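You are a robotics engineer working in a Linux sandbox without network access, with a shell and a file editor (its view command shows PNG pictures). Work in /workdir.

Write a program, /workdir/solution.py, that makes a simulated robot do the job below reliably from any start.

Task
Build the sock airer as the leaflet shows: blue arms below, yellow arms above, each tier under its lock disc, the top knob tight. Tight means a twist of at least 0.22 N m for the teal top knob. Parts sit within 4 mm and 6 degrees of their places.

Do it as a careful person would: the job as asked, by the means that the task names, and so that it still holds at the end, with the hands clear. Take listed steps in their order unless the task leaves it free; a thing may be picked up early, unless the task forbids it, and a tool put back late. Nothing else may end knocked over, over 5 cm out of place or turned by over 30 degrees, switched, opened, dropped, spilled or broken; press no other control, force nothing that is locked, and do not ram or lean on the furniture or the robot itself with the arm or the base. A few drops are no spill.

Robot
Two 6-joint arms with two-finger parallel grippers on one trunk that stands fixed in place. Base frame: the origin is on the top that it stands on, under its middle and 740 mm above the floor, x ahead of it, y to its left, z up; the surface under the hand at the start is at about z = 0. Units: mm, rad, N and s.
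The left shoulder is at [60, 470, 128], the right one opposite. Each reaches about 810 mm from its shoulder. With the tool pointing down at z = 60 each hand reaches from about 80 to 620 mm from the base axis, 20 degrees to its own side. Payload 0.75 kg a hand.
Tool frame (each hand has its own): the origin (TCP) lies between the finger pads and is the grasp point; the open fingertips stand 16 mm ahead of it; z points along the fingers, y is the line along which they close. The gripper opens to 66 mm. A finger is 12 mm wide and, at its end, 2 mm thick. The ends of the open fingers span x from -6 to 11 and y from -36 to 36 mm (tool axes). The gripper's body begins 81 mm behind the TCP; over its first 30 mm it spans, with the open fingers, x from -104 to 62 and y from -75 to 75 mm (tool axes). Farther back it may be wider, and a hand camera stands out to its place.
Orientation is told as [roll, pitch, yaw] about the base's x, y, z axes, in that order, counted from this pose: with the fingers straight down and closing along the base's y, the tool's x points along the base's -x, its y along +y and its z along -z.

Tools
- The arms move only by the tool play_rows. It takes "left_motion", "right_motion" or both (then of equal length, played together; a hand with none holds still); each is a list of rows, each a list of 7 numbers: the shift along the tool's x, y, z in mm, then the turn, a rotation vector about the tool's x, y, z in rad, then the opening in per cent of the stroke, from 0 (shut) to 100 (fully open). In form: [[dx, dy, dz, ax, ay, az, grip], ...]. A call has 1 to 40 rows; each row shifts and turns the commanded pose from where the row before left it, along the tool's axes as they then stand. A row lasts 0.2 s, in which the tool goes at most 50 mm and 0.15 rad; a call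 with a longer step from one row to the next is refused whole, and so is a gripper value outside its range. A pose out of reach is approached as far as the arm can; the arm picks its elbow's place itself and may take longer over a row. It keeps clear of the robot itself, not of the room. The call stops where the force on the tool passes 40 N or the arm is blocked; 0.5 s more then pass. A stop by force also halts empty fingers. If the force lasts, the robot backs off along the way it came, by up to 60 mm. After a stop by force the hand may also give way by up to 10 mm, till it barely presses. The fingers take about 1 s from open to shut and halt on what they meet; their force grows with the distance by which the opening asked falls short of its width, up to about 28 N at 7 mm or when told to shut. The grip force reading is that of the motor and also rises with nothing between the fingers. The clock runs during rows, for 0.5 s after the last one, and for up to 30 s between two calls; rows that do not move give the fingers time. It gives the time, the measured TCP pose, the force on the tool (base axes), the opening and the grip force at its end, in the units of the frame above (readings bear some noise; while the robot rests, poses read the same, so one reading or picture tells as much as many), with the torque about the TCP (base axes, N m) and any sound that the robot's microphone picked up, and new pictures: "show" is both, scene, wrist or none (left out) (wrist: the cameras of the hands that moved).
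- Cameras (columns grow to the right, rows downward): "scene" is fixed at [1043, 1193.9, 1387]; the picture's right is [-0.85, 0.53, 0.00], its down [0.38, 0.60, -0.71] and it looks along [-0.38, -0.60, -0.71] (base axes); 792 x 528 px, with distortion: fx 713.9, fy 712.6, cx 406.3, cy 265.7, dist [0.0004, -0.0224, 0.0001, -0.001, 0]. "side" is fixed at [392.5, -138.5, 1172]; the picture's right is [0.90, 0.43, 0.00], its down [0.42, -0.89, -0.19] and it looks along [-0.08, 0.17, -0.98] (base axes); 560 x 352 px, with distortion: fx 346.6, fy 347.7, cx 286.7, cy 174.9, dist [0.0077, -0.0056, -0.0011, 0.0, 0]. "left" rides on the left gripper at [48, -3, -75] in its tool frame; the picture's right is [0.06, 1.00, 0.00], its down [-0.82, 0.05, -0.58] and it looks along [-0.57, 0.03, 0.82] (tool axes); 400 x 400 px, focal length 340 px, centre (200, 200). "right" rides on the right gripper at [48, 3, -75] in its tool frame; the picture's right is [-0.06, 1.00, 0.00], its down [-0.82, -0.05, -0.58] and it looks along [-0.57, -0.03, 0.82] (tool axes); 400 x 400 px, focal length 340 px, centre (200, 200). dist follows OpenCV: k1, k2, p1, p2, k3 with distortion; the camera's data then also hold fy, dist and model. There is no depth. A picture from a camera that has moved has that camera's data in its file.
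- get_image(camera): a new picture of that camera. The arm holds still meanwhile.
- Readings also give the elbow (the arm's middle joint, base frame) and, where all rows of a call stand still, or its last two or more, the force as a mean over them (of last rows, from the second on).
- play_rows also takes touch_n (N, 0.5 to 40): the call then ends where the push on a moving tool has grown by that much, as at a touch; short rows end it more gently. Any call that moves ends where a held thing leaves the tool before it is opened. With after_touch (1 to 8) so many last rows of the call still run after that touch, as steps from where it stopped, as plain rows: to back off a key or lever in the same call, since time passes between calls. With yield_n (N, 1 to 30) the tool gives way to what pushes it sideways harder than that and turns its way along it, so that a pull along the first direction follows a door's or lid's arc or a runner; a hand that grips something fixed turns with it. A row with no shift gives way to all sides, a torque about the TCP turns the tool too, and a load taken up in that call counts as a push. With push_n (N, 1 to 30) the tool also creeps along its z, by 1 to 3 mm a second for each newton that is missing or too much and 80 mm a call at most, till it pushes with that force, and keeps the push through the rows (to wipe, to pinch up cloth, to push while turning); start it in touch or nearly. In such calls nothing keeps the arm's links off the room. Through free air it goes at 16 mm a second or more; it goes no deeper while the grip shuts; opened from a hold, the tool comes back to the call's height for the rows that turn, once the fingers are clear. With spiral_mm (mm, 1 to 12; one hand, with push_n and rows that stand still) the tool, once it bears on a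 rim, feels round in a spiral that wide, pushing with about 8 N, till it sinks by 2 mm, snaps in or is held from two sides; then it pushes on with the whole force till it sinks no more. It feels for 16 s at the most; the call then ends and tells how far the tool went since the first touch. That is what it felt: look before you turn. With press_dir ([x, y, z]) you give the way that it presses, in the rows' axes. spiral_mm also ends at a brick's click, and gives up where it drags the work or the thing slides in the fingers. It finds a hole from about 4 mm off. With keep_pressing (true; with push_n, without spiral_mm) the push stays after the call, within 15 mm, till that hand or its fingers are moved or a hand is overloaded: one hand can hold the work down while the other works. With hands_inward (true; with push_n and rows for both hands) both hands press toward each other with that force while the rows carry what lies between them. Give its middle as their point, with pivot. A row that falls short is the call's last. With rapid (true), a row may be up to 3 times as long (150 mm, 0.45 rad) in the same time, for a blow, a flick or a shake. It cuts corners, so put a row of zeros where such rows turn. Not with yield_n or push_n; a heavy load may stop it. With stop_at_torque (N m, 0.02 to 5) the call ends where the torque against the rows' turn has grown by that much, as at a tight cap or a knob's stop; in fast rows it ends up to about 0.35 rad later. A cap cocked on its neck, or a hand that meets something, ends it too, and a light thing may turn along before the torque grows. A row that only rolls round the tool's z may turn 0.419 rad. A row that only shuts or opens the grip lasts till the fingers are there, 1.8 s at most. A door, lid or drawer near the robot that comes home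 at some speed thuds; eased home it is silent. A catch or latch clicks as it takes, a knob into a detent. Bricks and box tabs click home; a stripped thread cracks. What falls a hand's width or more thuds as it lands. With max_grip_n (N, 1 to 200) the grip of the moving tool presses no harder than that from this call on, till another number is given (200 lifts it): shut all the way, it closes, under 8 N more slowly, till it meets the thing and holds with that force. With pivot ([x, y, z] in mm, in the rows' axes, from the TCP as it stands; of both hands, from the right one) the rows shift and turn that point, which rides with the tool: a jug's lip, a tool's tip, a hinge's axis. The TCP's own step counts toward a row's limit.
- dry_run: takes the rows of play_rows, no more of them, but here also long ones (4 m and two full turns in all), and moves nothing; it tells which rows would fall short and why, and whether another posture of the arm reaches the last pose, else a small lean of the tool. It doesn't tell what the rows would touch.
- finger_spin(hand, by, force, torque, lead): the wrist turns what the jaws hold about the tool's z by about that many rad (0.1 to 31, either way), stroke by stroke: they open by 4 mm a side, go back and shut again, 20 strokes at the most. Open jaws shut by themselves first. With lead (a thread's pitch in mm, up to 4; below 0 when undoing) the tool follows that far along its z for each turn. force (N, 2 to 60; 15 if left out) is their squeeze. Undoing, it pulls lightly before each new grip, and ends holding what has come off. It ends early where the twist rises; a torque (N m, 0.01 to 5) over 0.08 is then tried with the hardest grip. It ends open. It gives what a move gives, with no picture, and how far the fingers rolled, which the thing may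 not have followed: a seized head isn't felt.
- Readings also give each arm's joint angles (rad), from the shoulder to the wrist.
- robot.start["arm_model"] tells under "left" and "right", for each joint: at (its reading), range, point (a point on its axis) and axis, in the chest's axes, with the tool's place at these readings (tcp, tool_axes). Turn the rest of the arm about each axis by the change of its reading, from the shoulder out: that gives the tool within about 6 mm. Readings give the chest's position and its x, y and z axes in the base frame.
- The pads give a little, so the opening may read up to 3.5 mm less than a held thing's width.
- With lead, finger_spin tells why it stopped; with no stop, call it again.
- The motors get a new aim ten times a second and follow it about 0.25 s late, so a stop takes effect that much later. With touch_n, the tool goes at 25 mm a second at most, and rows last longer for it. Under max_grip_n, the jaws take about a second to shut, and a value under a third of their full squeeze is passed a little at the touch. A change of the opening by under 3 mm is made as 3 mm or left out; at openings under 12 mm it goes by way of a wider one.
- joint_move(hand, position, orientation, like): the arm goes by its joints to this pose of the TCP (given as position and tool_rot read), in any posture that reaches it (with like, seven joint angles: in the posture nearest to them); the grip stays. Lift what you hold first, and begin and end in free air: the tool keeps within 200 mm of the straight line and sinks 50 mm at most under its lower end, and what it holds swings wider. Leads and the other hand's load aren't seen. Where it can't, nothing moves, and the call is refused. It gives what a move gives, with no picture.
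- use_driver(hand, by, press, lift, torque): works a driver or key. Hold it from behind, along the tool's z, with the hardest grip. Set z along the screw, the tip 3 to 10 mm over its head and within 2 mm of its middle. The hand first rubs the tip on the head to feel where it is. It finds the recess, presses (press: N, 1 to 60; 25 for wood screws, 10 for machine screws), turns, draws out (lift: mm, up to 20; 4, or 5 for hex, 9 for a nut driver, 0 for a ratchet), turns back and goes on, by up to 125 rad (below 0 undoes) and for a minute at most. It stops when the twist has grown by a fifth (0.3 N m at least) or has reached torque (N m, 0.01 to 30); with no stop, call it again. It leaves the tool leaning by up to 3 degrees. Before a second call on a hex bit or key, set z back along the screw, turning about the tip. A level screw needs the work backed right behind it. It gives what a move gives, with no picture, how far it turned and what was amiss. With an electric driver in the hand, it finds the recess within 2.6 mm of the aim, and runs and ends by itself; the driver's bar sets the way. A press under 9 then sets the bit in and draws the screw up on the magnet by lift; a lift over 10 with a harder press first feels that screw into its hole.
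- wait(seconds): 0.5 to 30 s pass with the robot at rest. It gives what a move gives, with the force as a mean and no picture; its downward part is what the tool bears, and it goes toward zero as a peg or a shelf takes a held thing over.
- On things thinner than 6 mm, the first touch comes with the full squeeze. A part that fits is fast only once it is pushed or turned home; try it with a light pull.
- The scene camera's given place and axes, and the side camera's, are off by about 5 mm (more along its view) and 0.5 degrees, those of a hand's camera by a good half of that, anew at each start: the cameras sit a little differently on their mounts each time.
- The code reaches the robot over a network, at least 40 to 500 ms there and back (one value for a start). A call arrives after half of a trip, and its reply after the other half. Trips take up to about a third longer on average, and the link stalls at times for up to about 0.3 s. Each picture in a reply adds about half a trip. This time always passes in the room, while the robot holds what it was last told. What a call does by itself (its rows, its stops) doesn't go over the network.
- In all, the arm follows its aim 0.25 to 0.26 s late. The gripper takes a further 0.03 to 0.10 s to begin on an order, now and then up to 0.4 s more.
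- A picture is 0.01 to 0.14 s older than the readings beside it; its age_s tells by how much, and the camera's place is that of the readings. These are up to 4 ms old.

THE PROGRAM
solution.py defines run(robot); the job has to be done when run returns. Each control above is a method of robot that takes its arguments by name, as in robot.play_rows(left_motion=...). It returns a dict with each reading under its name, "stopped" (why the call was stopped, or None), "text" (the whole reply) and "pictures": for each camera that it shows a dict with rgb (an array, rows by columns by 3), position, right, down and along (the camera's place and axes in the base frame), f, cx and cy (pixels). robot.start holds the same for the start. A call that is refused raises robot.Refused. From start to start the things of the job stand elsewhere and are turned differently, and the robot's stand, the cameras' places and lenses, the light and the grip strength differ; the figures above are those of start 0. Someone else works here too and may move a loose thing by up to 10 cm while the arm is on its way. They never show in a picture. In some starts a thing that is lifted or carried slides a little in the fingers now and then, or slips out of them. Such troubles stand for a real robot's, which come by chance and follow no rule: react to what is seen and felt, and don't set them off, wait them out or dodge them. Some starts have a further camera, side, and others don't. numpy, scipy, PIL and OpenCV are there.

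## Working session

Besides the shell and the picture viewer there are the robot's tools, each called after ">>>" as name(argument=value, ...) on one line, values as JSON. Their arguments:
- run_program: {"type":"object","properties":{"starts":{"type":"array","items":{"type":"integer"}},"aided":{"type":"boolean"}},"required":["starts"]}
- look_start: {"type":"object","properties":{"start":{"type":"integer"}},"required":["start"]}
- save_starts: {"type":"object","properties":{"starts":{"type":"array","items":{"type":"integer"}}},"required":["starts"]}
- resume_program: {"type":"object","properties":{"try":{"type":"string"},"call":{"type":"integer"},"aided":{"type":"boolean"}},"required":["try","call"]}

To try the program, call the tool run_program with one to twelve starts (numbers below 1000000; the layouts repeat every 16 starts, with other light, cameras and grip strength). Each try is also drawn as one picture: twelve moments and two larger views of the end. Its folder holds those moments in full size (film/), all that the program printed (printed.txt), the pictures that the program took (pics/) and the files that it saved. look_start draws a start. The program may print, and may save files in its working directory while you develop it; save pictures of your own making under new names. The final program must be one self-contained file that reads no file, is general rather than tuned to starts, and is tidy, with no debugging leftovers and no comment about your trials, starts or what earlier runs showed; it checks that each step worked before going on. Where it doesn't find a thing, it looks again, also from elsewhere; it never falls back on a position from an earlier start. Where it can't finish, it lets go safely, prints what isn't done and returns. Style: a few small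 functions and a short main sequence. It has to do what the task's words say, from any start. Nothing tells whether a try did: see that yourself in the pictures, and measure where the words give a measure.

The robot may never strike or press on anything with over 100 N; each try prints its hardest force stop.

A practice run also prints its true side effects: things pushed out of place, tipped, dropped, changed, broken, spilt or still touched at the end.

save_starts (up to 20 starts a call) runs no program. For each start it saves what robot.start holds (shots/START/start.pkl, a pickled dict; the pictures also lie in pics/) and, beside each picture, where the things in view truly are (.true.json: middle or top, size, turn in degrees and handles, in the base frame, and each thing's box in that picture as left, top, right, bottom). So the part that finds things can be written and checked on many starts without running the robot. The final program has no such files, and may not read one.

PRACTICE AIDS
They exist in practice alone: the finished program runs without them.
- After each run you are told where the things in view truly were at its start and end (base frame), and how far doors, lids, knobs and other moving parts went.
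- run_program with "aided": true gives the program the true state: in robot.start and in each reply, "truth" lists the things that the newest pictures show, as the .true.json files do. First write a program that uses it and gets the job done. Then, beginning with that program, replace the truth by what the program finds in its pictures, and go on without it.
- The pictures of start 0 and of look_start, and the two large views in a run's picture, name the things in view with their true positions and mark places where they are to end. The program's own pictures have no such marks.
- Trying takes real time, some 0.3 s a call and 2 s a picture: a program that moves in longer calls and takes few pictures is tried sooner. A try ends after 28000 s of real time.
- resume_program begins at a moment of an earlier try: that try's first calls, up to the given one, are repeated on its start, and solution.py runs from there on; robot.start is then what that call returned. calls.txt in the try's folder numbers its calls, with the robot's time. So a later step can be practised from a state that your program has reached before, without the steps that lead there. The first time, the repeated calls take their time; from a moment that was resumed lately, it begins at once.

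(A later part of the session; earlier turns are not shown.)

```bash
cd /workdir && wc -l src/*.py && cat dev/ck.sh dev/final.sh dev/ed.py && cat src/p7_skills.py
```

```text
  110 src/p1_math.py
  131 src/p2_shapes.py
  292 src/p3_world.py
  206 src/p4_hand.py
  128 src/p5_plan.py
  217 src/p6_find.py
  116 src/p6b_locate.py
  415 src/p7_skills.py
  184 src/p8_main.py
 1799 total
#!/bin/bash
# ck.sh exfile checkpoint|None extra
cd /workdir; bash dev/build.sh dbg.py $1
if [ "$2" = None ]; then echo "CK=None" >> solution.py; else echo "CK='/workdir/runs/$2.pkl'" >> solution.py; fi
echo "$3" >> solution.py
#!/bin/bash
# the tidy single file
cd /workdir; cat src/p*.py | grep -vE '(^|[ ;])(note|show|tshow)\(' > ${1:-solution.py}
python3 -m py_compile ${1:-solution.py}
def sub(f,a,b):
    s=open(f).read(); assert s.count(a)==1,(f,a,s.count(a)); open(f,'w').write(s.replace(a,b))
def between(f,a,b,new):
    s=open(f).read(); i=s.index(a); j=s.index(b,i) if b else len(s); open(f,'w').write(s[:i]+new+s[j:])
P1,P2,P3,P4,P5,P6,P7,P8=('/workdir/src/p%s.py'%n for n in '1_math 2_shapes 3_world 4_hand 5_plan 6_find 7_skills 8_main'.split())

# ---------------------------------------------------------------- taking and placing

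PAD = np.array([3, 0, 12.0])
RISE = 45
TAB = 20.5
TWIST = 0.35
LEANS = np.array([-30, -20, -10, 0, 10, 20, 30, 40, 50]) * DEG


def copies(shape):
    """The turns that leave a shape as it was."""
    return np.array([pose(turn=angle * Z) for angle in np.arange(0, 6.28, shape.period or 15 * DEG)])


@functools.cache
def grasps(shape):
    """Ways to hold a shape: the tool's poses in its frame, and what each costs."""
    def clear(lean):
        return 1.2 + 4.5 * np.cos(lean) + 5.1 * abs(np.sin(lean))

    if shape.period > np.pi:
        ways = [((out, 0, shape.grip), tool_turn(yaw, lean), lean, out / 40 + 0.4 * (yaw == 0))
                for out, yaw, lean in itertools.product((16, 24, 34, 46, 60, 82), (np.pi, 0), LEANS)]
        ways += [((out, side * (clear(lean) - 5), 4), spin(0, -side * np.pi / 2) @ tool_turn(yaw, lean), lean, 1 + 0.5 * (out < 30))
                 for out, side, yaw, lean in itertools.product((16, 57), (1, -1), (np.pi, 0), LEANS[1:6:2])]
        ways += [((0, 3 * side, -15), spin(0, -side * angle * DEG) @ tool_turn(-side * facing * np.pi / 2, 0), 0, 1)
                 for side in (1, -1) for angle, facing in ((40, 1), (45, 1), (50, 1), (55, 1), (50, -1), (55, -1), (135, 1), (135, -1))]
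    elif shape.colour:
        ways = [((0, 0, max(shape.grip, clear(lean))), tool_turn(yaw, lean), lean, 0)
                for yaw in (np.arange(4) * 15 * DEG if shape is HUB else [SIXTH / 2]) for lean in LEANS]
    else:
        ways = [((0, 0, shape.grip if lean < 35 * DEG else 2 * shape.solids[0].half[2] + 18), tool_turn(SIXTH / 2, lean), lean, 0)
                for lean in (*LEANS, 70 * DEG, 100 * DEG)]
    return (np.array([pose(place, turn) @ pose(-PAD) for place, turn, _, _ in ways]),
            np.array([cost + 2 * (lean - 0.15) ** 2 for _, _, lean, cost in ways]))


def opening_for(shape):
    return min(66, shape.width + 15)


def ease(hand, part, T, heights, opening, least):
    """For each grasp: the least strain of holding the part at T and above it, and the turn of the part that gives it."""
    turns, poses = copies(part.shape), grasps(part.shape)[0]
    tools = (T @ turns[:, None] @ poses).reshape(-1, 4, 4)
    cost = np.zeros(len(tools))
    for height in heights:
        ok = np.isfinite(cost)
        cost[ok] += strain(hand, raised(tools[ok], height), opening, least - min(part.failures, 6) / 2, skip=[part], load=False) / len(heights)
    cost = cost.reshape(len(turns), -1)
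    if part.shape is KNOB and T[2, 3] > 100:
        cost = sum(np.roll(cost, k, 0) for k in range(-2, 3)) / 3
    return cost.min(0), turns[cost.argmin(0)]


def taking(hand, part, start):
    return ease(hand, part, start, (5, RISE), opening_for(part.shape), 3)


def placing(hand, part, goal, depth):
    return ease(hand, part, goal, (5, depth + 20), min(66, part.shape.width + 8), 2)


def plan(hands, part, start, goal, depth=20):
    """The best hand and grasp for taking a part from a start to a goal, with their cost and the turn of the goal that goes with them."""
    poses, costs = grasps(part.shape)
    plans = []
    for hand in hands:
        (at_start, start_turns), (at_goal, goal_turns) = taking(hand, part, start), placing(hand, part, goal, depth)
        k = np.argmin(total := costs + at_start + at_goal + CHANCE.uniform(0, 0.4 * part.failures, len(costs)))
        plans.append((total[k], hand, start_turns[k] @ poses[k], goal_turns[k] @ inv(start_turns[k])))
    return min(plans, key=lambda plan: plan[0])


def best_arm(hands, arms, goals):
    """The arm for the first goal, such that the other arms can still go to the other goals."""
    at_start = np.array([[taking(hand, arm, arm.pose())[0] for hand in hands] for arm in arms])
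    at_goal = np.array([[placing(hand, arms[0], goal, TAB)[0] for hand in hands] for goal in goals])
    table = (at_goal[:, None] + at_start + grasps(arms[0].shape)[1]).min((2, 3)).clip(0, 50)
    table[0] += 0.02 * np.arange(len(arms))
    return arms[linear_sum_assignment(table)[1][0]]


def astray(part):
    """How far a part that rests somewhere may be from where it is thought to be, along and about the base's axes."""
    return spread([4, 4, 0.3], [0.3, 0.3, 15 if part.shape.period == SIXTH and part.pose()[2, 2] > 0.7 else 3 * (part.shape.period > 0)])


def grab(hand, part, grasp):
    """Looks at a part from close by and grips it."""
    hand.opening = 66
    travel(hand, raised(part.pose() @ grasp, 60))
    for height, share in ((28, 1), (14, 0.2)):
        view = hand.look()
        if not confirm(view, part, share * astray(part), astray(part), level(part.pose())) and len(view.outline(part)[0]) > 25:
            raise Trouble('the %s is not where it was' % part.name)
        hand.opening = opening_for(part.shape)
        hand.reach(raised(part.pose() @ grasp, height), 1.5)
    hand.reach(part.pose() @ grasp, 1.3, 8, PAD, 1)
    show(hand, 'at grasp', part.pose() @ grasp)
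    if norm(hand.miss(part.pose() @ grasp, PAD)) > 6:
        raise Trouble('the fingers do not get to the ' + part.name)
    hand.grip(0)
    if abs(hand.width - part.shape.width) > 3:
        raise Trouble('the fingers missed the %s' % part.name)
    part.hold, part.homes, part.rest = grasp @ pose(PAD), [(part.pose(), None)] * 2 + [(part.local(), part.parent)], part.pose()
    miss = inv(hand.pose() @ pose(PAD)) @ part.pose() @ part.hold
    part.put(pose(PAD + miss[:3, 3] * [1, 0, 1], turn_of(miss) * Y) @ inv(part.hold), spread([0.7, 0.3, 0.7], [0.4, 0.5, 0.7]) * (1 + (part.failures > 0)), hand, part.hold)
    hand.held = part


def lift(hand, rise=RISE):
    hand.glide(raised(hand.pose(), rise), 15)
    show(hand, 'lifted')
    check_hold(hand, hand.look())


def measure_hold(hand, view, jolted=False):
    """Measures how the held part sits between the fingers; tells whether it is there. One that cannot be seen is only felt."""
    part = hand.held
    was = part.local(); 0 and note()
    part.loosen(spread([1.2 * (part.shape.period > np.pi), 0, 0], 0))
    seen = confirm(view, part, spread([0.3, 0, 0.3], [0, 4 if jolted else 0.5, 0]), spread([4, 0.5, 7], [0.5, 8, 1]), part.hold)
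    d = inv(was @ part.hold) @ part.local() @ part.hold; note('HOLD', part.name, d[:3, 3], turn_of(d) / DEG)
    return (seen or part.score[1] < 20) and abs(hand.width - part.shape.width) < 3.5


def check_hold(hand, *how):
    if not measure_hold(hand, *how):
        raise Trouble('lost hold of the ' + hand.held.name)


def peek(hand, T, thing):
    """A picture from a pose near T at which the held part hides little of the thing."""
    part, yaw = hand.held, np.arctan2(T[1, 0], T[0, 0])
    shifts = np.array(list(itertools.product(np.arange(-60, 31, 10), np.arange(-50, 51, 10), (0, 20, 45, 80))), float)
    poses = np.array([moved(T, shift) for shift in shifts @ spin(2, yaw).T])
    eyes, points = poses @ hand.camera.local(), apply(thing.pose(), thing.shape.edges[-1][:, :3])
    shown = clear_of(hand.camera.cover(hand.fingers()), hand.camera.project(points, eyes))
    back, wider = inv(poses @ part.local()), points + 2 * unit((points - thing.place()) * [1, 1, 0])
    shown &= ~part.shape.hides(apply(back, wider), (back @ eyes)[:, None, :3, 3])
    cost = strain(hand, poses, hand.width, 6) + 5 * (1 - shown.mean(1)) + norm(shifts, axis=1) / 60
    if np.isinf(cost.min()):
        raise Trouble('no place to look from')
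    note('peek', shifts[cost.argmin()], shown.mean(1)[cost.argmin()])
    travel(hand, poses[cost.argmin()])
    return hand.look()


def let_go(hand, rise):
    hand.held = None
    hand.grip(min(66, hand.width + 9))
    hand.glide(raised(back := hand.pose() @ pose(-14 * Z), rise - 10), 12, via=back)


def lower(hand, goal, depth):
    """Lowers the held part from above its guides, wriggling where it sticks; returns how far above the goal it has stopped."""
    back, tip = inv(hand.held.local()), apply(hand.held.local(), hand.held.shape.skin.min(0) * Z * (hand.held.shape.period > np.pi) / 2)

    def height():
        return hand.miss(goal @ back, tip)[2]

    for stage, within in ((depth + 15, 4), (depth + 9, 4), (depth + 3.5, 0.7)):
        hand.reach(raised(goal, stage) @ back, within, 6, tip, 0.2)
        note('   stage', stage, hand.miss(raised(goal, stage) @ back, tip))
        if norm(hand.miss(raised(goal, stage) @ back, tip) * [1, 1, 0.2]) > within + 3:
            raise Trouble('the %s does not get over its seat' % hand.held.name)
    wriggles, twist = 0, 2 * DEG * (hand.held.shape.period > 0)
    while stage > -3 and wriggles < 3:
        stage = max(min(stage, height()) - (8 if stage > depth - 14 else 20), -3)
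        hand.glide(raised(goal, stage) @ back, 5)
        note('   stage %.1f' % stage, hand.miss(raised(goal, stage) @ back, tip), hand.force)
        while height() > max(stage + 4.5, 3) and wriggles < 3:
            wriggles, stage, angles = wriggles + 1, height() - 6, np.linspace(0, 4 * np.pi, 17)[1:]
            swing = np.sin(angles / 4) * (0.8 + 0.7 * wriggles)
            hand.follow([moved(goal, [s * np.cos(a), s * np.sin(a), stage], s * np.sin(1.5 * a) * twist * Z) @ back for a, s in zip(angles, swing)])
            note('   WRIGGLE %.1f' % stage, hand.miss(raised(goal, stage) @ back, tip), hand.force)
    return height()


def guides_of(base):
    """The base and its nearest neighbours, which help to tell where it is."""
    return [base] + [thing for thing in base.belief.things if thing is base.parent or thing.parent is base and thing.shape.period < np.pi][-2:]


def insert(hand, base, seat, depth):
    """Puts the held part onto its seat on the base; the two first meet at this depth above the seat."""
    part = hand.held
    for attempt in range(4):
        above = raised(base.pose() @ seat, depth + 20) @ inv(part.local())
        view = peek(hand, above, base)
        check_hold(hand, view, attempt > 0)
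        seen = confirm(view, base, spread([0.3, 0.3, 0.1], [0.2, 0.2, 0.5]), spread([4, 4, 0.5], [0.5, 0.5, 8]))
        if not (view.see(guides_of(base)[1:], 0.6) or seen or base.score[1] < 20):
            raise Trouble('the %s is not where it was' % base.name)
        tools = raised([base.pose() @ seat @ inv(part.local())] * 2, [5, depth + 20])
        if np.isinf(strain(hand, tools, hand.width, -2, load=False)).any():
            raise Trouble('the %s cannot be fitted as it is held' % part.name)
        travel(hand, tools[1])
        part.rest = base.pose() @ seat
        left = lower(hand, part.rest, depth)
        if left < 3 and part.shape is not KNOB and measure_hold(hand, hand.look()):
            left = (part.place() - apply(base.pose(), seat[:3, 3]))[2] - 0.5
        if left < 3:
            break
        hand.glide(raised(hand.pose(), depth + 20 - left), 6)
    else:
        raise Trouble('the %s does not go in' % part.name)
    note('SEATED', part.name, left, attempt)


def release(hand, base, seat, depth):
    """Lets go of a part on its seat, and looks whether it has stayed there."""
    part, arm = hand.held, hand.held.shape.period > np.pi
    droop = pose(9 * X, 2.5 * DEG * Y) @ pose(-9 * X) if arm else np.eye(4)
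    part.put(seat @ droop, spread([0.5, 0.5, 0.7], [0.5, 1.5 if arm else 0.5, 2 * (part.shape.period > 0)]), base)
    let_go(hand, max(depth + 10, 50))
    seen = hand.look().see([part] + guides_of(base))
    d = inv(seat @ droop) @ part.local(); note('RESULT', part.name, d[:3, 3], turn_of(d) / DEG)
    if part not in seen or gap(part.local(), seat)[0] > 4:
        raise Trouble('the %s has not stayed on its seat' % part.name)


def swing(hand, goal):
    """The angles between which the hand can turn the held part about its axis at the goal."""
    ends, skip = [], [thing for thing in hand.belief.things if thing.shape in (DISC, SHORT_POLE)]
    for angles in np.outer([1, -1], np.arange(25)) * 5 * DEG:
        poses = np.array([goal @ pose(turn=angle * Z) @ inv(hand.held.local()) for angle in angles])
        cost = strain(hand, poses, 44, 2, skip=skip, load=False)
        ends.append(angles[np.cumprod(cost[1:] < max(1.3, cost[0] + 0.6)).sum()])
    return ends


def screw(hand, seat):
    """Turns the knob down its thread, stroke by stroke, until it bears the twist beyond what the wrist's friction reads.
    If the fingers slip on it, less will do, but more than makes it tight. The poles are then turned back into the middle of their play."""
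    knob, goal = hand.held, seat @ pose(turn=yaw_of(inv(seat) @ hand.held.pose()) * Z)
    back, (first, last), knob.homes, loaded = inv(knob.local()), swing(hand, goal), [], 0

    def turn(start, end, **options):
        height = max(0, 6 - 0.2 * sum(angle for angle, _ in knob.strokes)) - (end < start - 2 * DEG)
        angles = np.linspace(start, end, 2 + int(abs(end - start) / (5 * DEG)))[1:]
        stopped = hand.follow([raised(goal, height) @ pose(turn=angle * Z) @ back for angle in angles], **options)
        return stopped, yaw_of(inv(goal) @ knob.pose())

    note('swing', first / DEG, last / DEG)
    turn(0, first)
    while len(knob.strokes) < 120 and first - last > 32 * DEG and loaded < 120:
        stopped, angle = turn(first, last + 12 * DEG, learn=0.2, stop_at_torque=0.25)
        knob.strokes.append((first - angle, hand.torque[2]))
        turned, idle, twists = np.sum(knob.strokes, 0)[0], np.median(knob.strokes, 0)[1], [0, 0]
        note('stroke', turned / DEG, bool(stopped), hand.miss(goal @ pose(turn=angle * Z) @ back, PAD), hand.force, hand.torque, hand.width)
        for aim in np.arange(angle - DEG, last, -DEG) if stopped or hand.torque[2] > idle + 0.12 else ():
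            _, angle = turn(aim + DEG, aim)
            twists.append(hand.torque[2] - idle)
            twist = np.mean(twists[-3:])
            loaded += twist > 0.15
            note('   wring', angle / DEG, twist, loaded, hand.miss(goal @ pose(turn=angle * Z) @ back, PAD), hand.force, hand.width)
            if twist > np.clip(0.46 - 0.005 * loaded, 0.26, TWIST):
                if turned < 5 * np.pi:
                    raise Trouble('the knob jams on its thread')
                turn(angle, angle + 22 * DEG)
                note('   eased', yaw_of(inv(goal) @ hand.held.pose()) / DEG, hand.torque)
                turn(angle + 22 * DEG, angle + 15 * DEG)
                return
            if twist < 0.12 and len(twists) > 14:
                break
        hand.grip(44)
        turn(angle, first, learn=0.4)
        hand.grip(0)
        if abs(hand.width - KNOB.width) > 3.5:
            raise Trouble('lost hold of the knob')
    raise Trouble('the knob does not get tight')


def leave(hand, T):
    """Lets go of a part that rests as it would at T, but for its place and yaw."""
    part, here = hand.held, hand.held.pose()
    T = moved(T, (here - T)[:3, 3] * [1, 1, 0], yaw_of(here @ inv(T)) * Z)
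    part.put(T, astray(part) / 2, about=level(T))
    part.rest = T
    let_go(hand, RISE)
    if not confirm(hand.look(), part, spread(0, 0), astray(part), level(T)):
        raise Trouble('the %s is not where it was put' % part.name)


def set_down(hand, T):
    """Lowers the held part to rest at T, or till it bears on the table."""
    back = inv(hand.held.local())
    travel(hand, raised(T, 40) @ back)
    hand.reach(raised(T, 22) @ back, 1.5, 8, PAD, 0.5)
    for stage in (14, 8, 3, -2):
        if hand.glide(aim := raised(T, stage) @ back, 4) or hand.miss(aim, PAD)[2] > 4:
            break
    show(hand, 'set down', T @ back)
    leave(hand, T)


def pick(hands, part, goal, depth):
    """Grips the part so that it can go to the goal; returns the hand and the turn of the goal that suits it."""
    for hand in hands:
        if not hand.aim_known:
            park(hand)
    cost, hand, grasp, turn = plan(hands, part, part.pose(), goal, depth)
    note('PLAN', part.name, hand.side, cost, grasp[:3, 3], np.arccos(-grasp[2, 2]) / DEG, grasp[:3, 0])
    if np.isinf(cost):
        raise Trouble('no way to move the ' + part.name)
    grab(hand, part, grasp)
    return hand, turn


def move(hands, part, goal):
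    hand, turn = pick(hands, part, goal, 20)
    lift(hand)
    set_down(hand, goal @ turn)


def slide(hands, part, goal):
    """Slides a part that is too heavy to carry over the table, bearing a little of its weight."""
    hand, _ = pick(hands, part, goal, 20)
    aim = raised(hand.pose(), 4)
    for _ in range(12):
        shift, turn = (goal[:3, 3] - part.place()) * [1, 1, 0], wrap(yaw_of(goal) - yaw_of(part.pose()), part.shape.period)
        share = min(0.8, 20 / (norm(shift) + 1), 0.15 / (abs(turn) + 0.01))
        if norm(shift) < 5 and abs(turn) < 1.5 * DEG or gap(aim, hand.pose())[0] > 45:
            break
        last, aim = aim, moved(aim, share * shift, share * turn * Z)
        hand.follow([between(last, aim, k / 5) for k in range(1, 6)])
        show(hand, 'slid', aim)
    hand.glide(raised(hand.pose(), 1))
    show(hand, 'eased')
    leave(hand, goal)


def room_at(belief, points, skip):
    """How far points over the table are from everything that stands on it."""
    solids = [(inv(thing.pose()), solid) for thing in belief.things + belief.fixtures if thing not in skip for solid in thing.shape.solids]
    columns = points[..., None, :] * [1, 1, 0] + np.outer([12, 30], Z)
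    return np.min([solid.distance(apply(back, columns)).min(-1) for back, solid in solids if solid is not ROOM.solids[0]], 0)


def sides(shape):
    """The turns with which a shape lies on its side."""
    return [spin(0, np.pi / 2), spin(0, -np.pi / 2)] if shape.period > np.pi else [rest[0] for rest in rests(shape)[1:]]


def free_spots(part, turn, site=None):
    """Some poses on the table, turned thus and by any yaw, that are clear of other things; the nearest come first.
    Those that are to stay free of the airer on its site keep more room."""
    belief, skin = part.belief, part.shape.skin @ turn.T
    marks = [middle_of(thing.shape, thing.pose()) for thing in belief.things + belief.fixtures[1:]]
    spots = np.array([pose((x, y, -skin[:, 2].min()), spin(2, CHANCE.uniform(0, 7)) @ turn) for x in range(-60, 500, 12) for y in range(-480, 481, 12)])
    rim = apply(spots, part.shape.skin[ConvexHull(skin[:, :2]).vertices[::1 + int(part.shape.solids[0].radius / 15)]])
    rim = np.concatenate([rim, (rim + np.roll(rim, 1, 1)) / 2, rim.mean(1, keepdims=True)], 1)
    ok = np.any([rim[..., 0] < x + 25 - 0.1 * abs(rim[..., 1] - y) for x, y, _ in marks], 0).all(1)
    if site is not None:
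        ok &= (norm((rim - site)[..., :2], axis=2) > 230).all(1)
    spots = spots[ok][room_at(belief, rim[ok], [part]).min(1) > (20 if site is None else 32)]
    order = np.argsort(norm(spots[:, :3, 3] - part.place(), axis=1))
    return spots[order[np.unique((np.linspace(0, 0.99, 90) ** 2 * len(order)).astype(int))[:len(order)]]]


def best_spot(hands, part, goal, site):
    """A free pose on the table to which the part can be taken, and from which it can go on to the goal or else be stood up."""
    for turns in ([np.eye(3)], lying := sides(part.shape)):
        options = []
        for turn in turns:
            for k, spot in enumerate(free_spots(part, turn, site)):
                onward = pose((*spot[:2, 3], -part.shape.skin[:, 2].min()), yaw_of(spot) * Z) if turns is lying else goal
                if np.isfinite(cost := plan(hands, part, part.pose(), spot)[0]):
                    options.append((cost + plan(hands, part, spot, onward)[0] + k / 60, len(options), spot))
        if options and np.isfinite(min(options)[0]):
            return min(options)[2]
    raise Trouble('no way to move the ' + part.name)


def spot_for_held(hand):
    """A free pose on the table for what the hand holds, upright if the hold allows that."""
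    part = hand.held
    tipped = sorted(tool_turn(0, LEANS[::2]) @ part.local()[:3, :3], key=lambda turn: -abs(turn[2]).max())
    for turn in [np.eye(3), *sides(part.shape), *tipped]:
        spots = free_spots(part, turn)
        cost = sum(strain(hand, raised(spots, height) @ inv(part.local()), opening_for(part.shape), 3, load=False) for height in (5, RISE))
        if np.isfinite(cost).any():
            return spots[np.argmin(cost + np.linspace(0, 1, len(spots)))]
    raise Trouble('no place to put the ' + part.name)


def put_aside(hands, part, goal, site=None):
    move(hands, part, best_spot(hands, part, goal, site))


def mount(hands, part, base, seat, depth):
    """Takes a part to its seat, by way of the table if no grasp suits both ends. After a slip it may be on its guides already."""
    if part.failures > 1:
        align(hands, base)
    off = inv(base.pose() @ seat) @ part.pose()
    guided = norm(off[:2, 3]) < 5 and off[2, 3] < depth + 5 and off[2, 2] > 0.9
    if guided and off[2, 3] < 3 and part.shape is not KNOB:
        return part.put(seat @ off, spread(0.7, 1), base)
    for _ in range(0 if guided else 2):
        if np.isinf(plan(hands, part, part.pose(), base.pose() @ seat, depth)[0]):
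            put_aside(hands, part, base.pose() @ seat)
    hand, turn = pick(hands, part, base.pose() @ seat, depth)
    if part.shape is not KNOB:
        lift(hand, max(RISE, guided * (depth + 20 - off[2, 3])))
        insert(hand, base, seat @ turn, depth)
    else:
        if not guided:
            lift(hand)
            insert(hand, base, raised(seat @ turn, 6), depth - 6)
            part.strokes = []
        screw(hand, base.pose() @ seat)
    release(hand, base, seat @ turn, depth)
```

```bash
cd /workdir && cat src/p8_main.py && cat src/p4_hand.py
```

```text
# ---------------------------------------------------------------- the job

KIT = (('foot', FOOT, 1), ('dish', DISH, 1), ('long pole', LONG_POLE, 1), ('short pole', SHORT_POLE, 1), ('hub', HUB, 2), ('lock disc', DISC, 2),
       ('knob', KNOB, 1), ('blue arm', BLUE_ARM, 6), ('yellow arm', YELLOW_ARM, 6), ('pole holder', HOLDER, 1))
SMALL = (HUB, DISC, KNOB)


def two_hands(robot):
    belief = Belief()
    hands = [Hand(robot, belief, side) for side in ('left', 'right')]
    hands[0].other, hands[1].other = hands[::-1]
    return hands


def survey(hands, kit):
    """Finds all the parts."""
    belief = hands[0].belief
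    belief.fixtures = [Fixture(ROOM), Fixture(UNSEEN)]
    for hand in hands:
        hand.jump(raised(hand.pose(), 270 - hand.pose()[2, 3]))
    for hand in hands:
        park(hand)
    search(hands, sum(kit.values(), []))
    belief.fixtures.pop()
    for shape in (BLUE_ARM, YELLOW_ARM):
        orient(hands, kit[shape])
        slab = Shape([], [Solid((-10, -30, -50), (2 * shape.solids[0].half[0], 30, -26))])
        belief.fixtures += [Fixture(slab, arm.pose()) for arm in kit[shape]]


def leaflet(hands, kit):
    """The leaflet's steps: the part, what it goes on, its seat there and the depth of the fit."""
    (foot,), (dish,), (long,), (short,) = (kit[shape] for shape in (FOOT, DISH, LONG_POLE, SHORT_POLE))
    yield dish, foot, pose(22 * Z), 40
    for tier, (pole, base, height, shape) in enumerate(((long, foot, 34, BLUE_ARM), (short, long, 160, YELLOW_ARM))):
        hub, body, end = kit[HUB][tier], pole.shape.solids[0].half[2] * 2, pole.shape.top
        yield pole, base, pose(height * Z), base.shape.top + 2 - height
        yield hub, pole, pose(body * Z), end + 2 - body
        while arms := [arm for arm in kit[shape] if arm.parent is not hub]:
            slots = free_slots(hands, hub, kit[shape])
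            yield best_arm(hands, arms, [hub.pose() @ slot for slot in slots]), hub, slots[0], TAB
        yield kit[DISC][tier], pole, pose((body + 35) * Z), end + 2 - body - 35
    yield kit[KNOB][0], short, pose(132 * Z), 14


def free_slots(hands, hub, arms):
    """The hub's empty slots; those farthest from the hand that brings the arms come first."""
    slots = [pose(turn=k * SIXTH * Z) @ pose((18.85, 0, 25.5)) for k in range(6)]
    slots = [slot for slot in slots if not any(arm.parent is hub and gap(arm.local(), slot)[0] < 9 for arm in arms)]
    shoulder = min((hand.links.shoulder for hand in hands), key=lambda shoulder: sum(norm(shoulder - arm.place()) for arm in arms))
    return sorted(slots, key=lambda slot: -norm(apply(hub.pose(), slot[:3, 3]) - shoulder))


def nearest_first(kit, point):
    for parts in kit.values():
        parts.sort(key=lambda part: norm((part.place() - point)[:2]))


def in_the_way(kit, point):
    """The small parts that would lie under the airer at this point."""
    swept = kit[FOOT][0].belief.near(kit[FOOT][0].place(), point, 70)
    return [part for shape in SMALL for part in kit[shape] if norm((part.place() - point)[:2]) < (160 if part is kit[HUB][0] else 245)
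            or part in swept and norm(part.place() - point) < norm(part.place() - kit[FOOT][0].place()) + 20]


def rehearse(hands, kit, site):
    """What it would cost to build the airer with its foot at this pose."""
    belief, parts = hands[0].belief, sum(kit.values(), [])
    state, things, places = belief.state(), belief.things, [(part.base, part.parent) for part in parts]
    nearest_first(kit, site[:3, 3])
    costs = [0.3 * len(in_the_way(kit, site[:3, 3]))]
    belief.things = [thing for thing in belief.things if thing.shape not in SMALL]
    kit[FOOT][0].put(site, 0)
    for part, base, seat, depth in leaflet(hands, kit):
        if part.shape in SMALL:
            belief.things.append(part)
        else:
            costs.append(min(12, plan(hands, part, part.pose(), base.pose() @ seat, depth)[0]))
        part.put(seat, 0, base)
    belief.go_back(state)
    belief.things = things
    for part, (base, parent) in zip(parts, places):
        part.base, part.parent = base, parent
    note('site', site[:2, 3], round(yaw_of(site) / DEG), np.round(costs, 1), sum(costs))
    return sum(costs)


def choose_site(hands, kit):
    """The pose of the foot at which both hands can best reach all that they have to."""
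    here, skip = kit[FOOT][0].pose(), kit[FOOT] + [part for shape in SMALL for part in kit[shape]]
    points = [np.array([x, y, 0.0]) for x in (175, 205) for y in (-40, -10, 20, 50, 80)]
    sites = [here] + [pose(point, SIXTH / 2 * Z) for point in points if room_at(hands[0].belief, point, skip) > 115]
    site = min(sites, key=lambda site: rehearse(hands, kit, site) + 1.5 * (site is not here))
    nearest_first(kit, site[:3, 3])
    return site


def free_hand(hand):
    """Puts down what the hand still holds, or else lets go, and draws back. Tells whether a part was put down."""
    part = hand.held
    if part and part.homes and abs(hand.width - part.shape.width) < 3.5:
        local, parent = part.homes.pop()
        hand.glide(raised(hand.pose(), 20))
        if parent:
            insert(hand, parent, local, 26)
            release(hand, parent, local, 26)
        else:
            set_down(hand, local if part.shape in (FOOT, DISH) else spot_for_held(hand))
        return True
    if part:
        part.put(part.pose(), 0)
        let_go(hand, 50)
    elif not hand.parked:
        hand.grip(min(66, hand.width + 9))
        hand.glide(raised(hand.pose(), 30))
    return False


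def recover(hands, part):
    """After a step has failed: frees the hands and finds the part again."""
    if not any([free_hand(hand) for hand in hands]):
        part.belief.things = [thing for thing in part.belief.things if thing is not part]
        note('GONE', part.name, part.place())
        if part.shape is FOOT:
            search(hands, [part], [(0.5, FOOT, part.pose())])
        else:
            locate(hands, part)
        note('FOUND', part.place(), np.arccos(part.pose()[2, 2]) / DEG); tshow(part.name.split()[-1])


def persist(action, hands, part, *how):
    """Does something with a part; if that fails, finds the part anew and tries again."""
    for part.failures in range(10):
        try:
            if part.failures:
                recover(hands, part)
            return action(hands, part, *how)
        except Trouble as trouble:
            note('TROUBLE', trouble); tshow(None)
            print('Trouble:', trouble)
    raise Trouble('gave up on the ' + part.name)


def prepare(hands, kit):
    """Clears a site for the airer and stands the foot there."""
    foot = kit[FOOT][0]
    persist(inspect, hands, foot)
    site = choose_site(hands, kit)
    for part in in_the_way(kit, site[:3, 3]):
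        persist(put_aside, hands, part, raised(site, 200), site[:3, 3])
    for _ in range(3):
        note('FOOT', foot.place(), yaw_of(foot.pose()) / DEG, site[:3, 3], yaw_of(site) / DEG); tshow('foot')
        if norm(foot.place() - site[:3, 3]) > 9 or abs(wrap(yaw_of(foot.pose()) - yaw_of(site), SIXTH)) > 5 * DEG:
            persist(slide, hands, foot, site)
            persist(inspect, hands, foot)
    align(hands, foot)


def withdraw(hands):
    """Leaves both hands empty and clear of the airer."""
    for hand in hands:
        for _ in range(3):
            with contextlib.suppress(Trouble, hand.robot.Refused):
                if hand.held:
                    free_hand(hand)
                if not hand.parked:
                    park(hand)


def run(robot):
    hands, done = two_hands(robot), []
    kit = {shape: [Thing(hands[0].belief, name, shape, np.eye(4), spread(0, 0)) for _ in range(count)] for name, shape, count in KIT}
    try:
        survey(hands, kit)
        prepare(hands, kit)
        for part, base, seat, depth in leaflet(hands, kit):
            persist(mount, hands, part, base, seat, depth)
            done.append(part)
        print('The airer is built and its knob is tight.')
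    except (Trouble, robot.Refused) as trouble:
        left = [part.name for _, shape, _ in KIT[1:-1] for part in kit[shape] if part not in done]
        print('Not finished: %s. Still to be fitted: %s.' % (trouble, ', '.join(left)))
    withdraw(hands)

# ---------------------------------------------------------------- the arms

DOWN = np.diag([-1.0, 1.0, -1.0])
FINGER = np.array([[x, y, z] for xs, ys, z in (((-2, 8.2), (0, 1.5), 16.5), ((-20, 17.5), (5, 24), -30), ((-30, 23), (8, 37), -58))
                   for x in xs for y in ys], float)
JOINT_WEIGHT = np.array([450, 450, 330, 150, 200, 100])
SLACK = spread(0.9, 0.2)
ARM_DOUBT = np.r_[np.array([1.5, 0.6, 0.6, 3, 2.2, 3.5]) * DEG, spread(4, 0.4), 1.5, 1.5, 1.5, 0.3 * DEG, SLACK]


class Linkage:
    """The arm's joints: waist, shoulder, elbow, forearm roll, wrist pitch, wrist roll."""

    def __init__(self, start, side):
        model = start['arm_model'][side]
        point = np.array(model['point'])
        self.shoulder = point[1] + start['chest position']
        self.upper, self.fore, self.tool = norm(point[3] - point[1]), norm(point[5] - point[3]), norm(model['tcp'] - point[5])
        outward = np.cross(model['axis'][1], Z)
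        self.crook = np.arctan2((point[3] - point[1]) @ outward, (point[3] - point[1]) @ Z) - model['at'][1]
        self.low, self.high = np.array(model['range'])[[0, 1, 3, 4, 5, 6]].T

    def chain(self, q):
        """Elbow, wrist, the tool's pose and the six joint axes, for one or many postures."""
        q = np.asarray(q, float)
        waist = spin(2, q[..., 0])
        fore = waist @ spin(1, q[..., 1] + q[..., 2])
        rolled = fore @ spin(2, q[..., 3])
        R = rolled @ spin(1, q[..., 4]) @ spin(2, q[..., 5])
        elbow = self.shoulder + self.upper * (waist @ spin(1, q[..., 1] + self.crook))[..., 2]
        wrist = elbow + self.fore * fore[..., 2]
        T = np.zeros(q.shape[:-1] + (4, 4))
        T[..., :3, :3], T[..., :3, 3], T[..., 3, 3] = R, wrist + self.tool * R[..., 2], 1
        return elbow, wrist, T, np.stack([waist[..., 2], waist[..., 1], waist[..., 1], fore[..., 2], rolled[..., 1], R[..., 2]], -1)

    def forward(self, q):
        return self.chain(q)[2]

    def jacobian(self, q):
        elbow, wrist, T, axes = self.chain(q)
        return np.vstack([np.cross(axes.T, T[:3, 3] - [self.shoulder, self.shoulder, elbow, wrist, wrist, wrist]).T, axes])

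    def inverse(self, T):
        """The elbow-up posture for one or many poses; the arm is stretched out where it falls short."""
        to = T[..., :3, 3] - self.tool * T[..., :3, 2] - self.shoulder
        far = norm(to, axis=-1)
        bend = np.arccos(np.clip((far ** 2 - self.upper ** 2 - self.fore ** 2) / (2 * self.upper * self.fore), -1, 1))
        lean = np.arctan2(norm(to[..., :2], axis=-1), to[..., 2]) - np.arctan2(self.fore * np.sin(bend), self.upper + self.fore * np.cos(bend))
        waist = np.arctan2(to[..., 1], to[..., 0])
        W = spin(1, -lean - bend) @ spin(2, -waist) @ T[..., :3, :3]
        return np.stack([waist, lean - self.crook, bend + self.crook, np.arctan2(W[..., 1, 2], W[..., 0, 2]),
                         np.arccos(W[..., 2, 2].clip(-1, 1)), np.arctan2(W[..., 2, 1], -W[..., 2, 0])], -1)

    def margin(self, q):
        """How far (rad) postures stay from the joints' ends and from a straight elbow or wrist."""
        low = np.maximum(self.low, [-9, -9, self.crook + 0.2, -9, 0.15, -9])
        return np.minimum(q - low, self.high - q).min(-1)


class Hand:
    """One arm with its gripper and camera. Poses are true ones: the arm's own errors are learnt and allowed for."""

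    def __init__(self, robot, belief, side):
        self.robot, self.belief, self.side = robot, belief, side
        self.links, self.index = Linkage(robot.start, side), belief.add(ARM_DOUBT)
        self.motors, self.held, self.other, self.parked, self.stick = None, None, None, False, np.zeros((2, 6))
        self.read(robot.start)
        self.aim, self.aim_known, self.opening = self.links.forward(self.motors), False, self.width
        self.camera = Camera(self, robot.start['pictures'][side])

    def read(self, reply):
        T = pose(reply[self.side + '_position'], Rotation.from_euler('xyz', reply[self.side + '_tool_rot']).as_matrix() @ DOWN)
        motors = self.links.inverse(T)
        if self.motors is not None:
            keep = np.exp(-norm((motors - self.motors) * [3, 3, 3, 1.5, 1.5, 0.7]))
            self.stick *= keep ** 0.3
            self.belief.blur(self.index[-6:], SLACK * np.sqrt(1 - keep ** 2), keep)
        self.motors, self.width, self.reply = motors, reply[self.side + '_grip_width'], reply
        self.force, self.torque = np.array(reply[self.side + '_force']), np.array(reply[self.side + '_ft_torque'])

    def flex(self, q):
        """How the errors of the mount and the links, and the slack, shift and turn the tool."""
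        elbow, wrist, T, axes = self.links.chain(q)
        out = T[:3, 3] - self.links.shoulder
        lengths = np.pad(np.c_[unit(elbow - self.links.shoulder), unit(wrist - elbow), axes[:, 1]], ((0, 3), (0, 0)))
        sag = lever(out)[:, 3:] @ axes[:, 1] * (norm((wrist - self.links.shoulder)[:2]) - 400) / 200
        return np.c_[lever(out), lengths, sag, np.eye(6)]

    def pose(self):
        errors = self.belief.mean[self.index]
        if getattr(self, 'known', (None,))[0] != (errors.tobytes(), self.motors.tobytes()):
            q = self.motors + errors[:6]
            flex = self.flex(q) @ errors[6:]
            self.known = (errors.tobytes(), self.motors.tobytes()), moved(self.links.forward(q), flex[:3], flex[3:])
        return self.known[1].copy()

    def slope(self):
        q, J = self.motors + self.belief.mean[self.index[:6]], np.zeros((6, len(self.belief.mean)))
        J[:, self.index] = np.c_[self.links.jacobian(q), self.flex(q)]
        return J

    def motors_for(self, T):
        errors = self.belief.mean[self.index]
        flex = self.flex(self.links.inverse(T)) @ errors[6:]
        return self.links.inverse(moved(T, -flex[:3], -flex[3:])) - errors[:6]

    def as_read(self, postures):
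        """The tool's poses as the motors would read them, from the foot of the arm; it holds best near that foot."""
        foot = self.links.shoulder * [1, 1, 0]
        T = pose(foot + [120, -90 * np.sign(foot[1]), 65], DOWN)
        return pose(-foot) @ self.links.forward(postures + self.motors_for(T) - self.links.inverse(T))

    def lag(self, q):
        """How far each joint stays off its aim when it has last moved up (row 0) or down (row 1)."""
        out = norm((self.links.chain(q)[1] - self.links.shoulder)[:2])
        return np.array([[-2.7, 0.023 * out - 4.9, 0, -3, -3, -3], [3, 0.08 * out - 4.2, 14, 3, 3, 3]]) / 1000 + self.stick

    def rows(self, aims):
        """Rows that take the commanded pose through these aims; the robot rounds them, so they are given rounded."""
        rows = []
        for aim in aims:
            start = self.aim
            far, angle = gap(start, aim)
            count = int(max(far / 48, angle / 0.145)) + 1
            for k in range(count):
                step = inv(self.aim) @ between(start, aim, (k + 1) / count)
                shift, turn = step[:3, 3].round(1), turn_of(step).round(4)
                self.aim = self.aim @ pose(shift, turn)
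                rows.append([float(v) for v in (*shift, *turn, np.clip(self.opening / 0.66, 0, 100))])
        return rows

    def play(self, aims, **options):
        """Plays the aims; returns why the robot stopped, if it did. It then aims about at where it stands."""
        rows = self.rows(aims)
        for k in range(0, len(rows), 40):
            self.read(self.robot.play_rows(**{self.side + '_motion': rows[k:k + 40]}, **options))
            if self.reply['stopped'] or 'out of reach' in self.reply['text']:
                self.aim, self.aim_known = self.links.forward(self.motors - self.lag(self.motors).mean(0)), False
                if self.held and 'left the tool' in self.reply['text']:
                    raise Trouble('the %s has slipped out' % self.held.name)
                return self.reply['stopped'] or 'out of reach'
        return None

    def follow(self, path, learn=0.0, **options):
        """Takes the tool through these poses, aiming each joint beyond its friction; one that need not move is left alone."""
        postures = np.array([self.motors] + [self.motors_for(T) for T in path])
        idle = abs(postures - self.motors).max(0) * JOINT_WEIGHT < 0.35
        aims, way, rest = [], np.sign(postures[-1] - postures[0]), self.links.inverse(self.aim)
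        for last, q in zip(postures, postures[1:]):
            way = np.where(abs(q - last) > 3e-4, np.sign(q - last), way)
            aims.append(np.where(idle, rest, q - np.where(way > 0, *self.lag(q))))
        stopped = self.play(self.links.forward(aims), **options)
        if not stopped:
            self.stick += learn * np.clip(self.motors - q, -0.008, 0.008) * np.array([way > 0, way < 0]) * ~idle
        return stopped

    def glide(self, T, step=25, learn=0.0, via=None):
        """Goes straight to a pose, or by way of another, slowing down towards the end."""
        stops, path = [self.pose()] + [via] * (via is not None) + [T], []
        for start, end in zip(stops, stops[1:]):
            far, angle = gap(start, end)
            count = int(1.5 * max(far / step, angle / 0.1)) + 3
            path += [between(start, end, share) for share in np.sin(np.linspace(0, np.pi / 2, count + 1)[1:])]
        return self.follow(path, learn)

    def miss(self, T, point=(0, 0, 0)):
        """How far a point of the tool's frame is from where it would be with the tool at T."""
        return apply(self.pose(), point) - apply(T, point)

    def reach(self, T, within=1.0, step=25, point=(0, 0, 0), height=0.3):
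        """Goes to a pose in free air, and comes down to it anew until the point is there; its height counts for less."""
        run_up = moved(T, 8 * Z + 2.5 * unit(np.cross(T[:3, 3] - self.links.shoulder, Z)))
        for attempt in range(6):
            if self.glide(T, step, 0.4 if attempt == 0 else 0.6, run_up if attempt else None) not in (None, 'out of reach'):
                raise Trouble('the %s hand met something' % self.side)
            note('      reach', attempt, within, self.miss(T, point))
            if norm(self.miss(T, point) * [1, 1, height]) < within + 0.12 * attempt and gap(self.pose(), T)[1] < DEG:
                return

    def jump(self, T):
        """A move by the joints in free air, after which the commanded pose is known again."""
        aim = self.links.forward(self.motors_for(T))
        angles = Rotation.from_matrix(aim[:3, :3] @ DOWN).as_euler('xyz')
        try:
            self.read(self.robot.joint_move(hand=self.side, position=aim[:3, 3].tolist(), orientation=angles.tolist()))
        except self.robot.Refused as refusal:
            raise Trouble('the %s hand cannot move: %s' % (self.side, refusal))
        self.aim, self.aim_known = aim, True

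    def grip(self, opening, **options):
        self.opening = opening
        self.play([self.aim] * 2, **options)

    def fingers(self):
        """Each finger's corners in the tool's frame."""
        return [(FINGER + self.width / 2 * Y) * [1, side, 1] for side in (1, -1)]

    def look(self):
        """A picture; the fingertips in it tell how the camera sits, till that is known."""
        view = View(self.robot.get_image(camera=self.side)['pictures'][self.side], self.camera, np.zeros(self.camera.size, bool))
        if self.belief.cov[self.camera.index, self.camera.index].max() > 0.7 and not self.held:
            view.see([Thing(self.belief, 'finger', FINGERTIP, np.diag([1, side, 1, 1]) @ pose(self.width / 2 * Y), spread(0.15, 0.1), self)
                      for side in (1, -1)], 0.75)
        view.mask = self.camera.cover(self.fingers())
        return view
```

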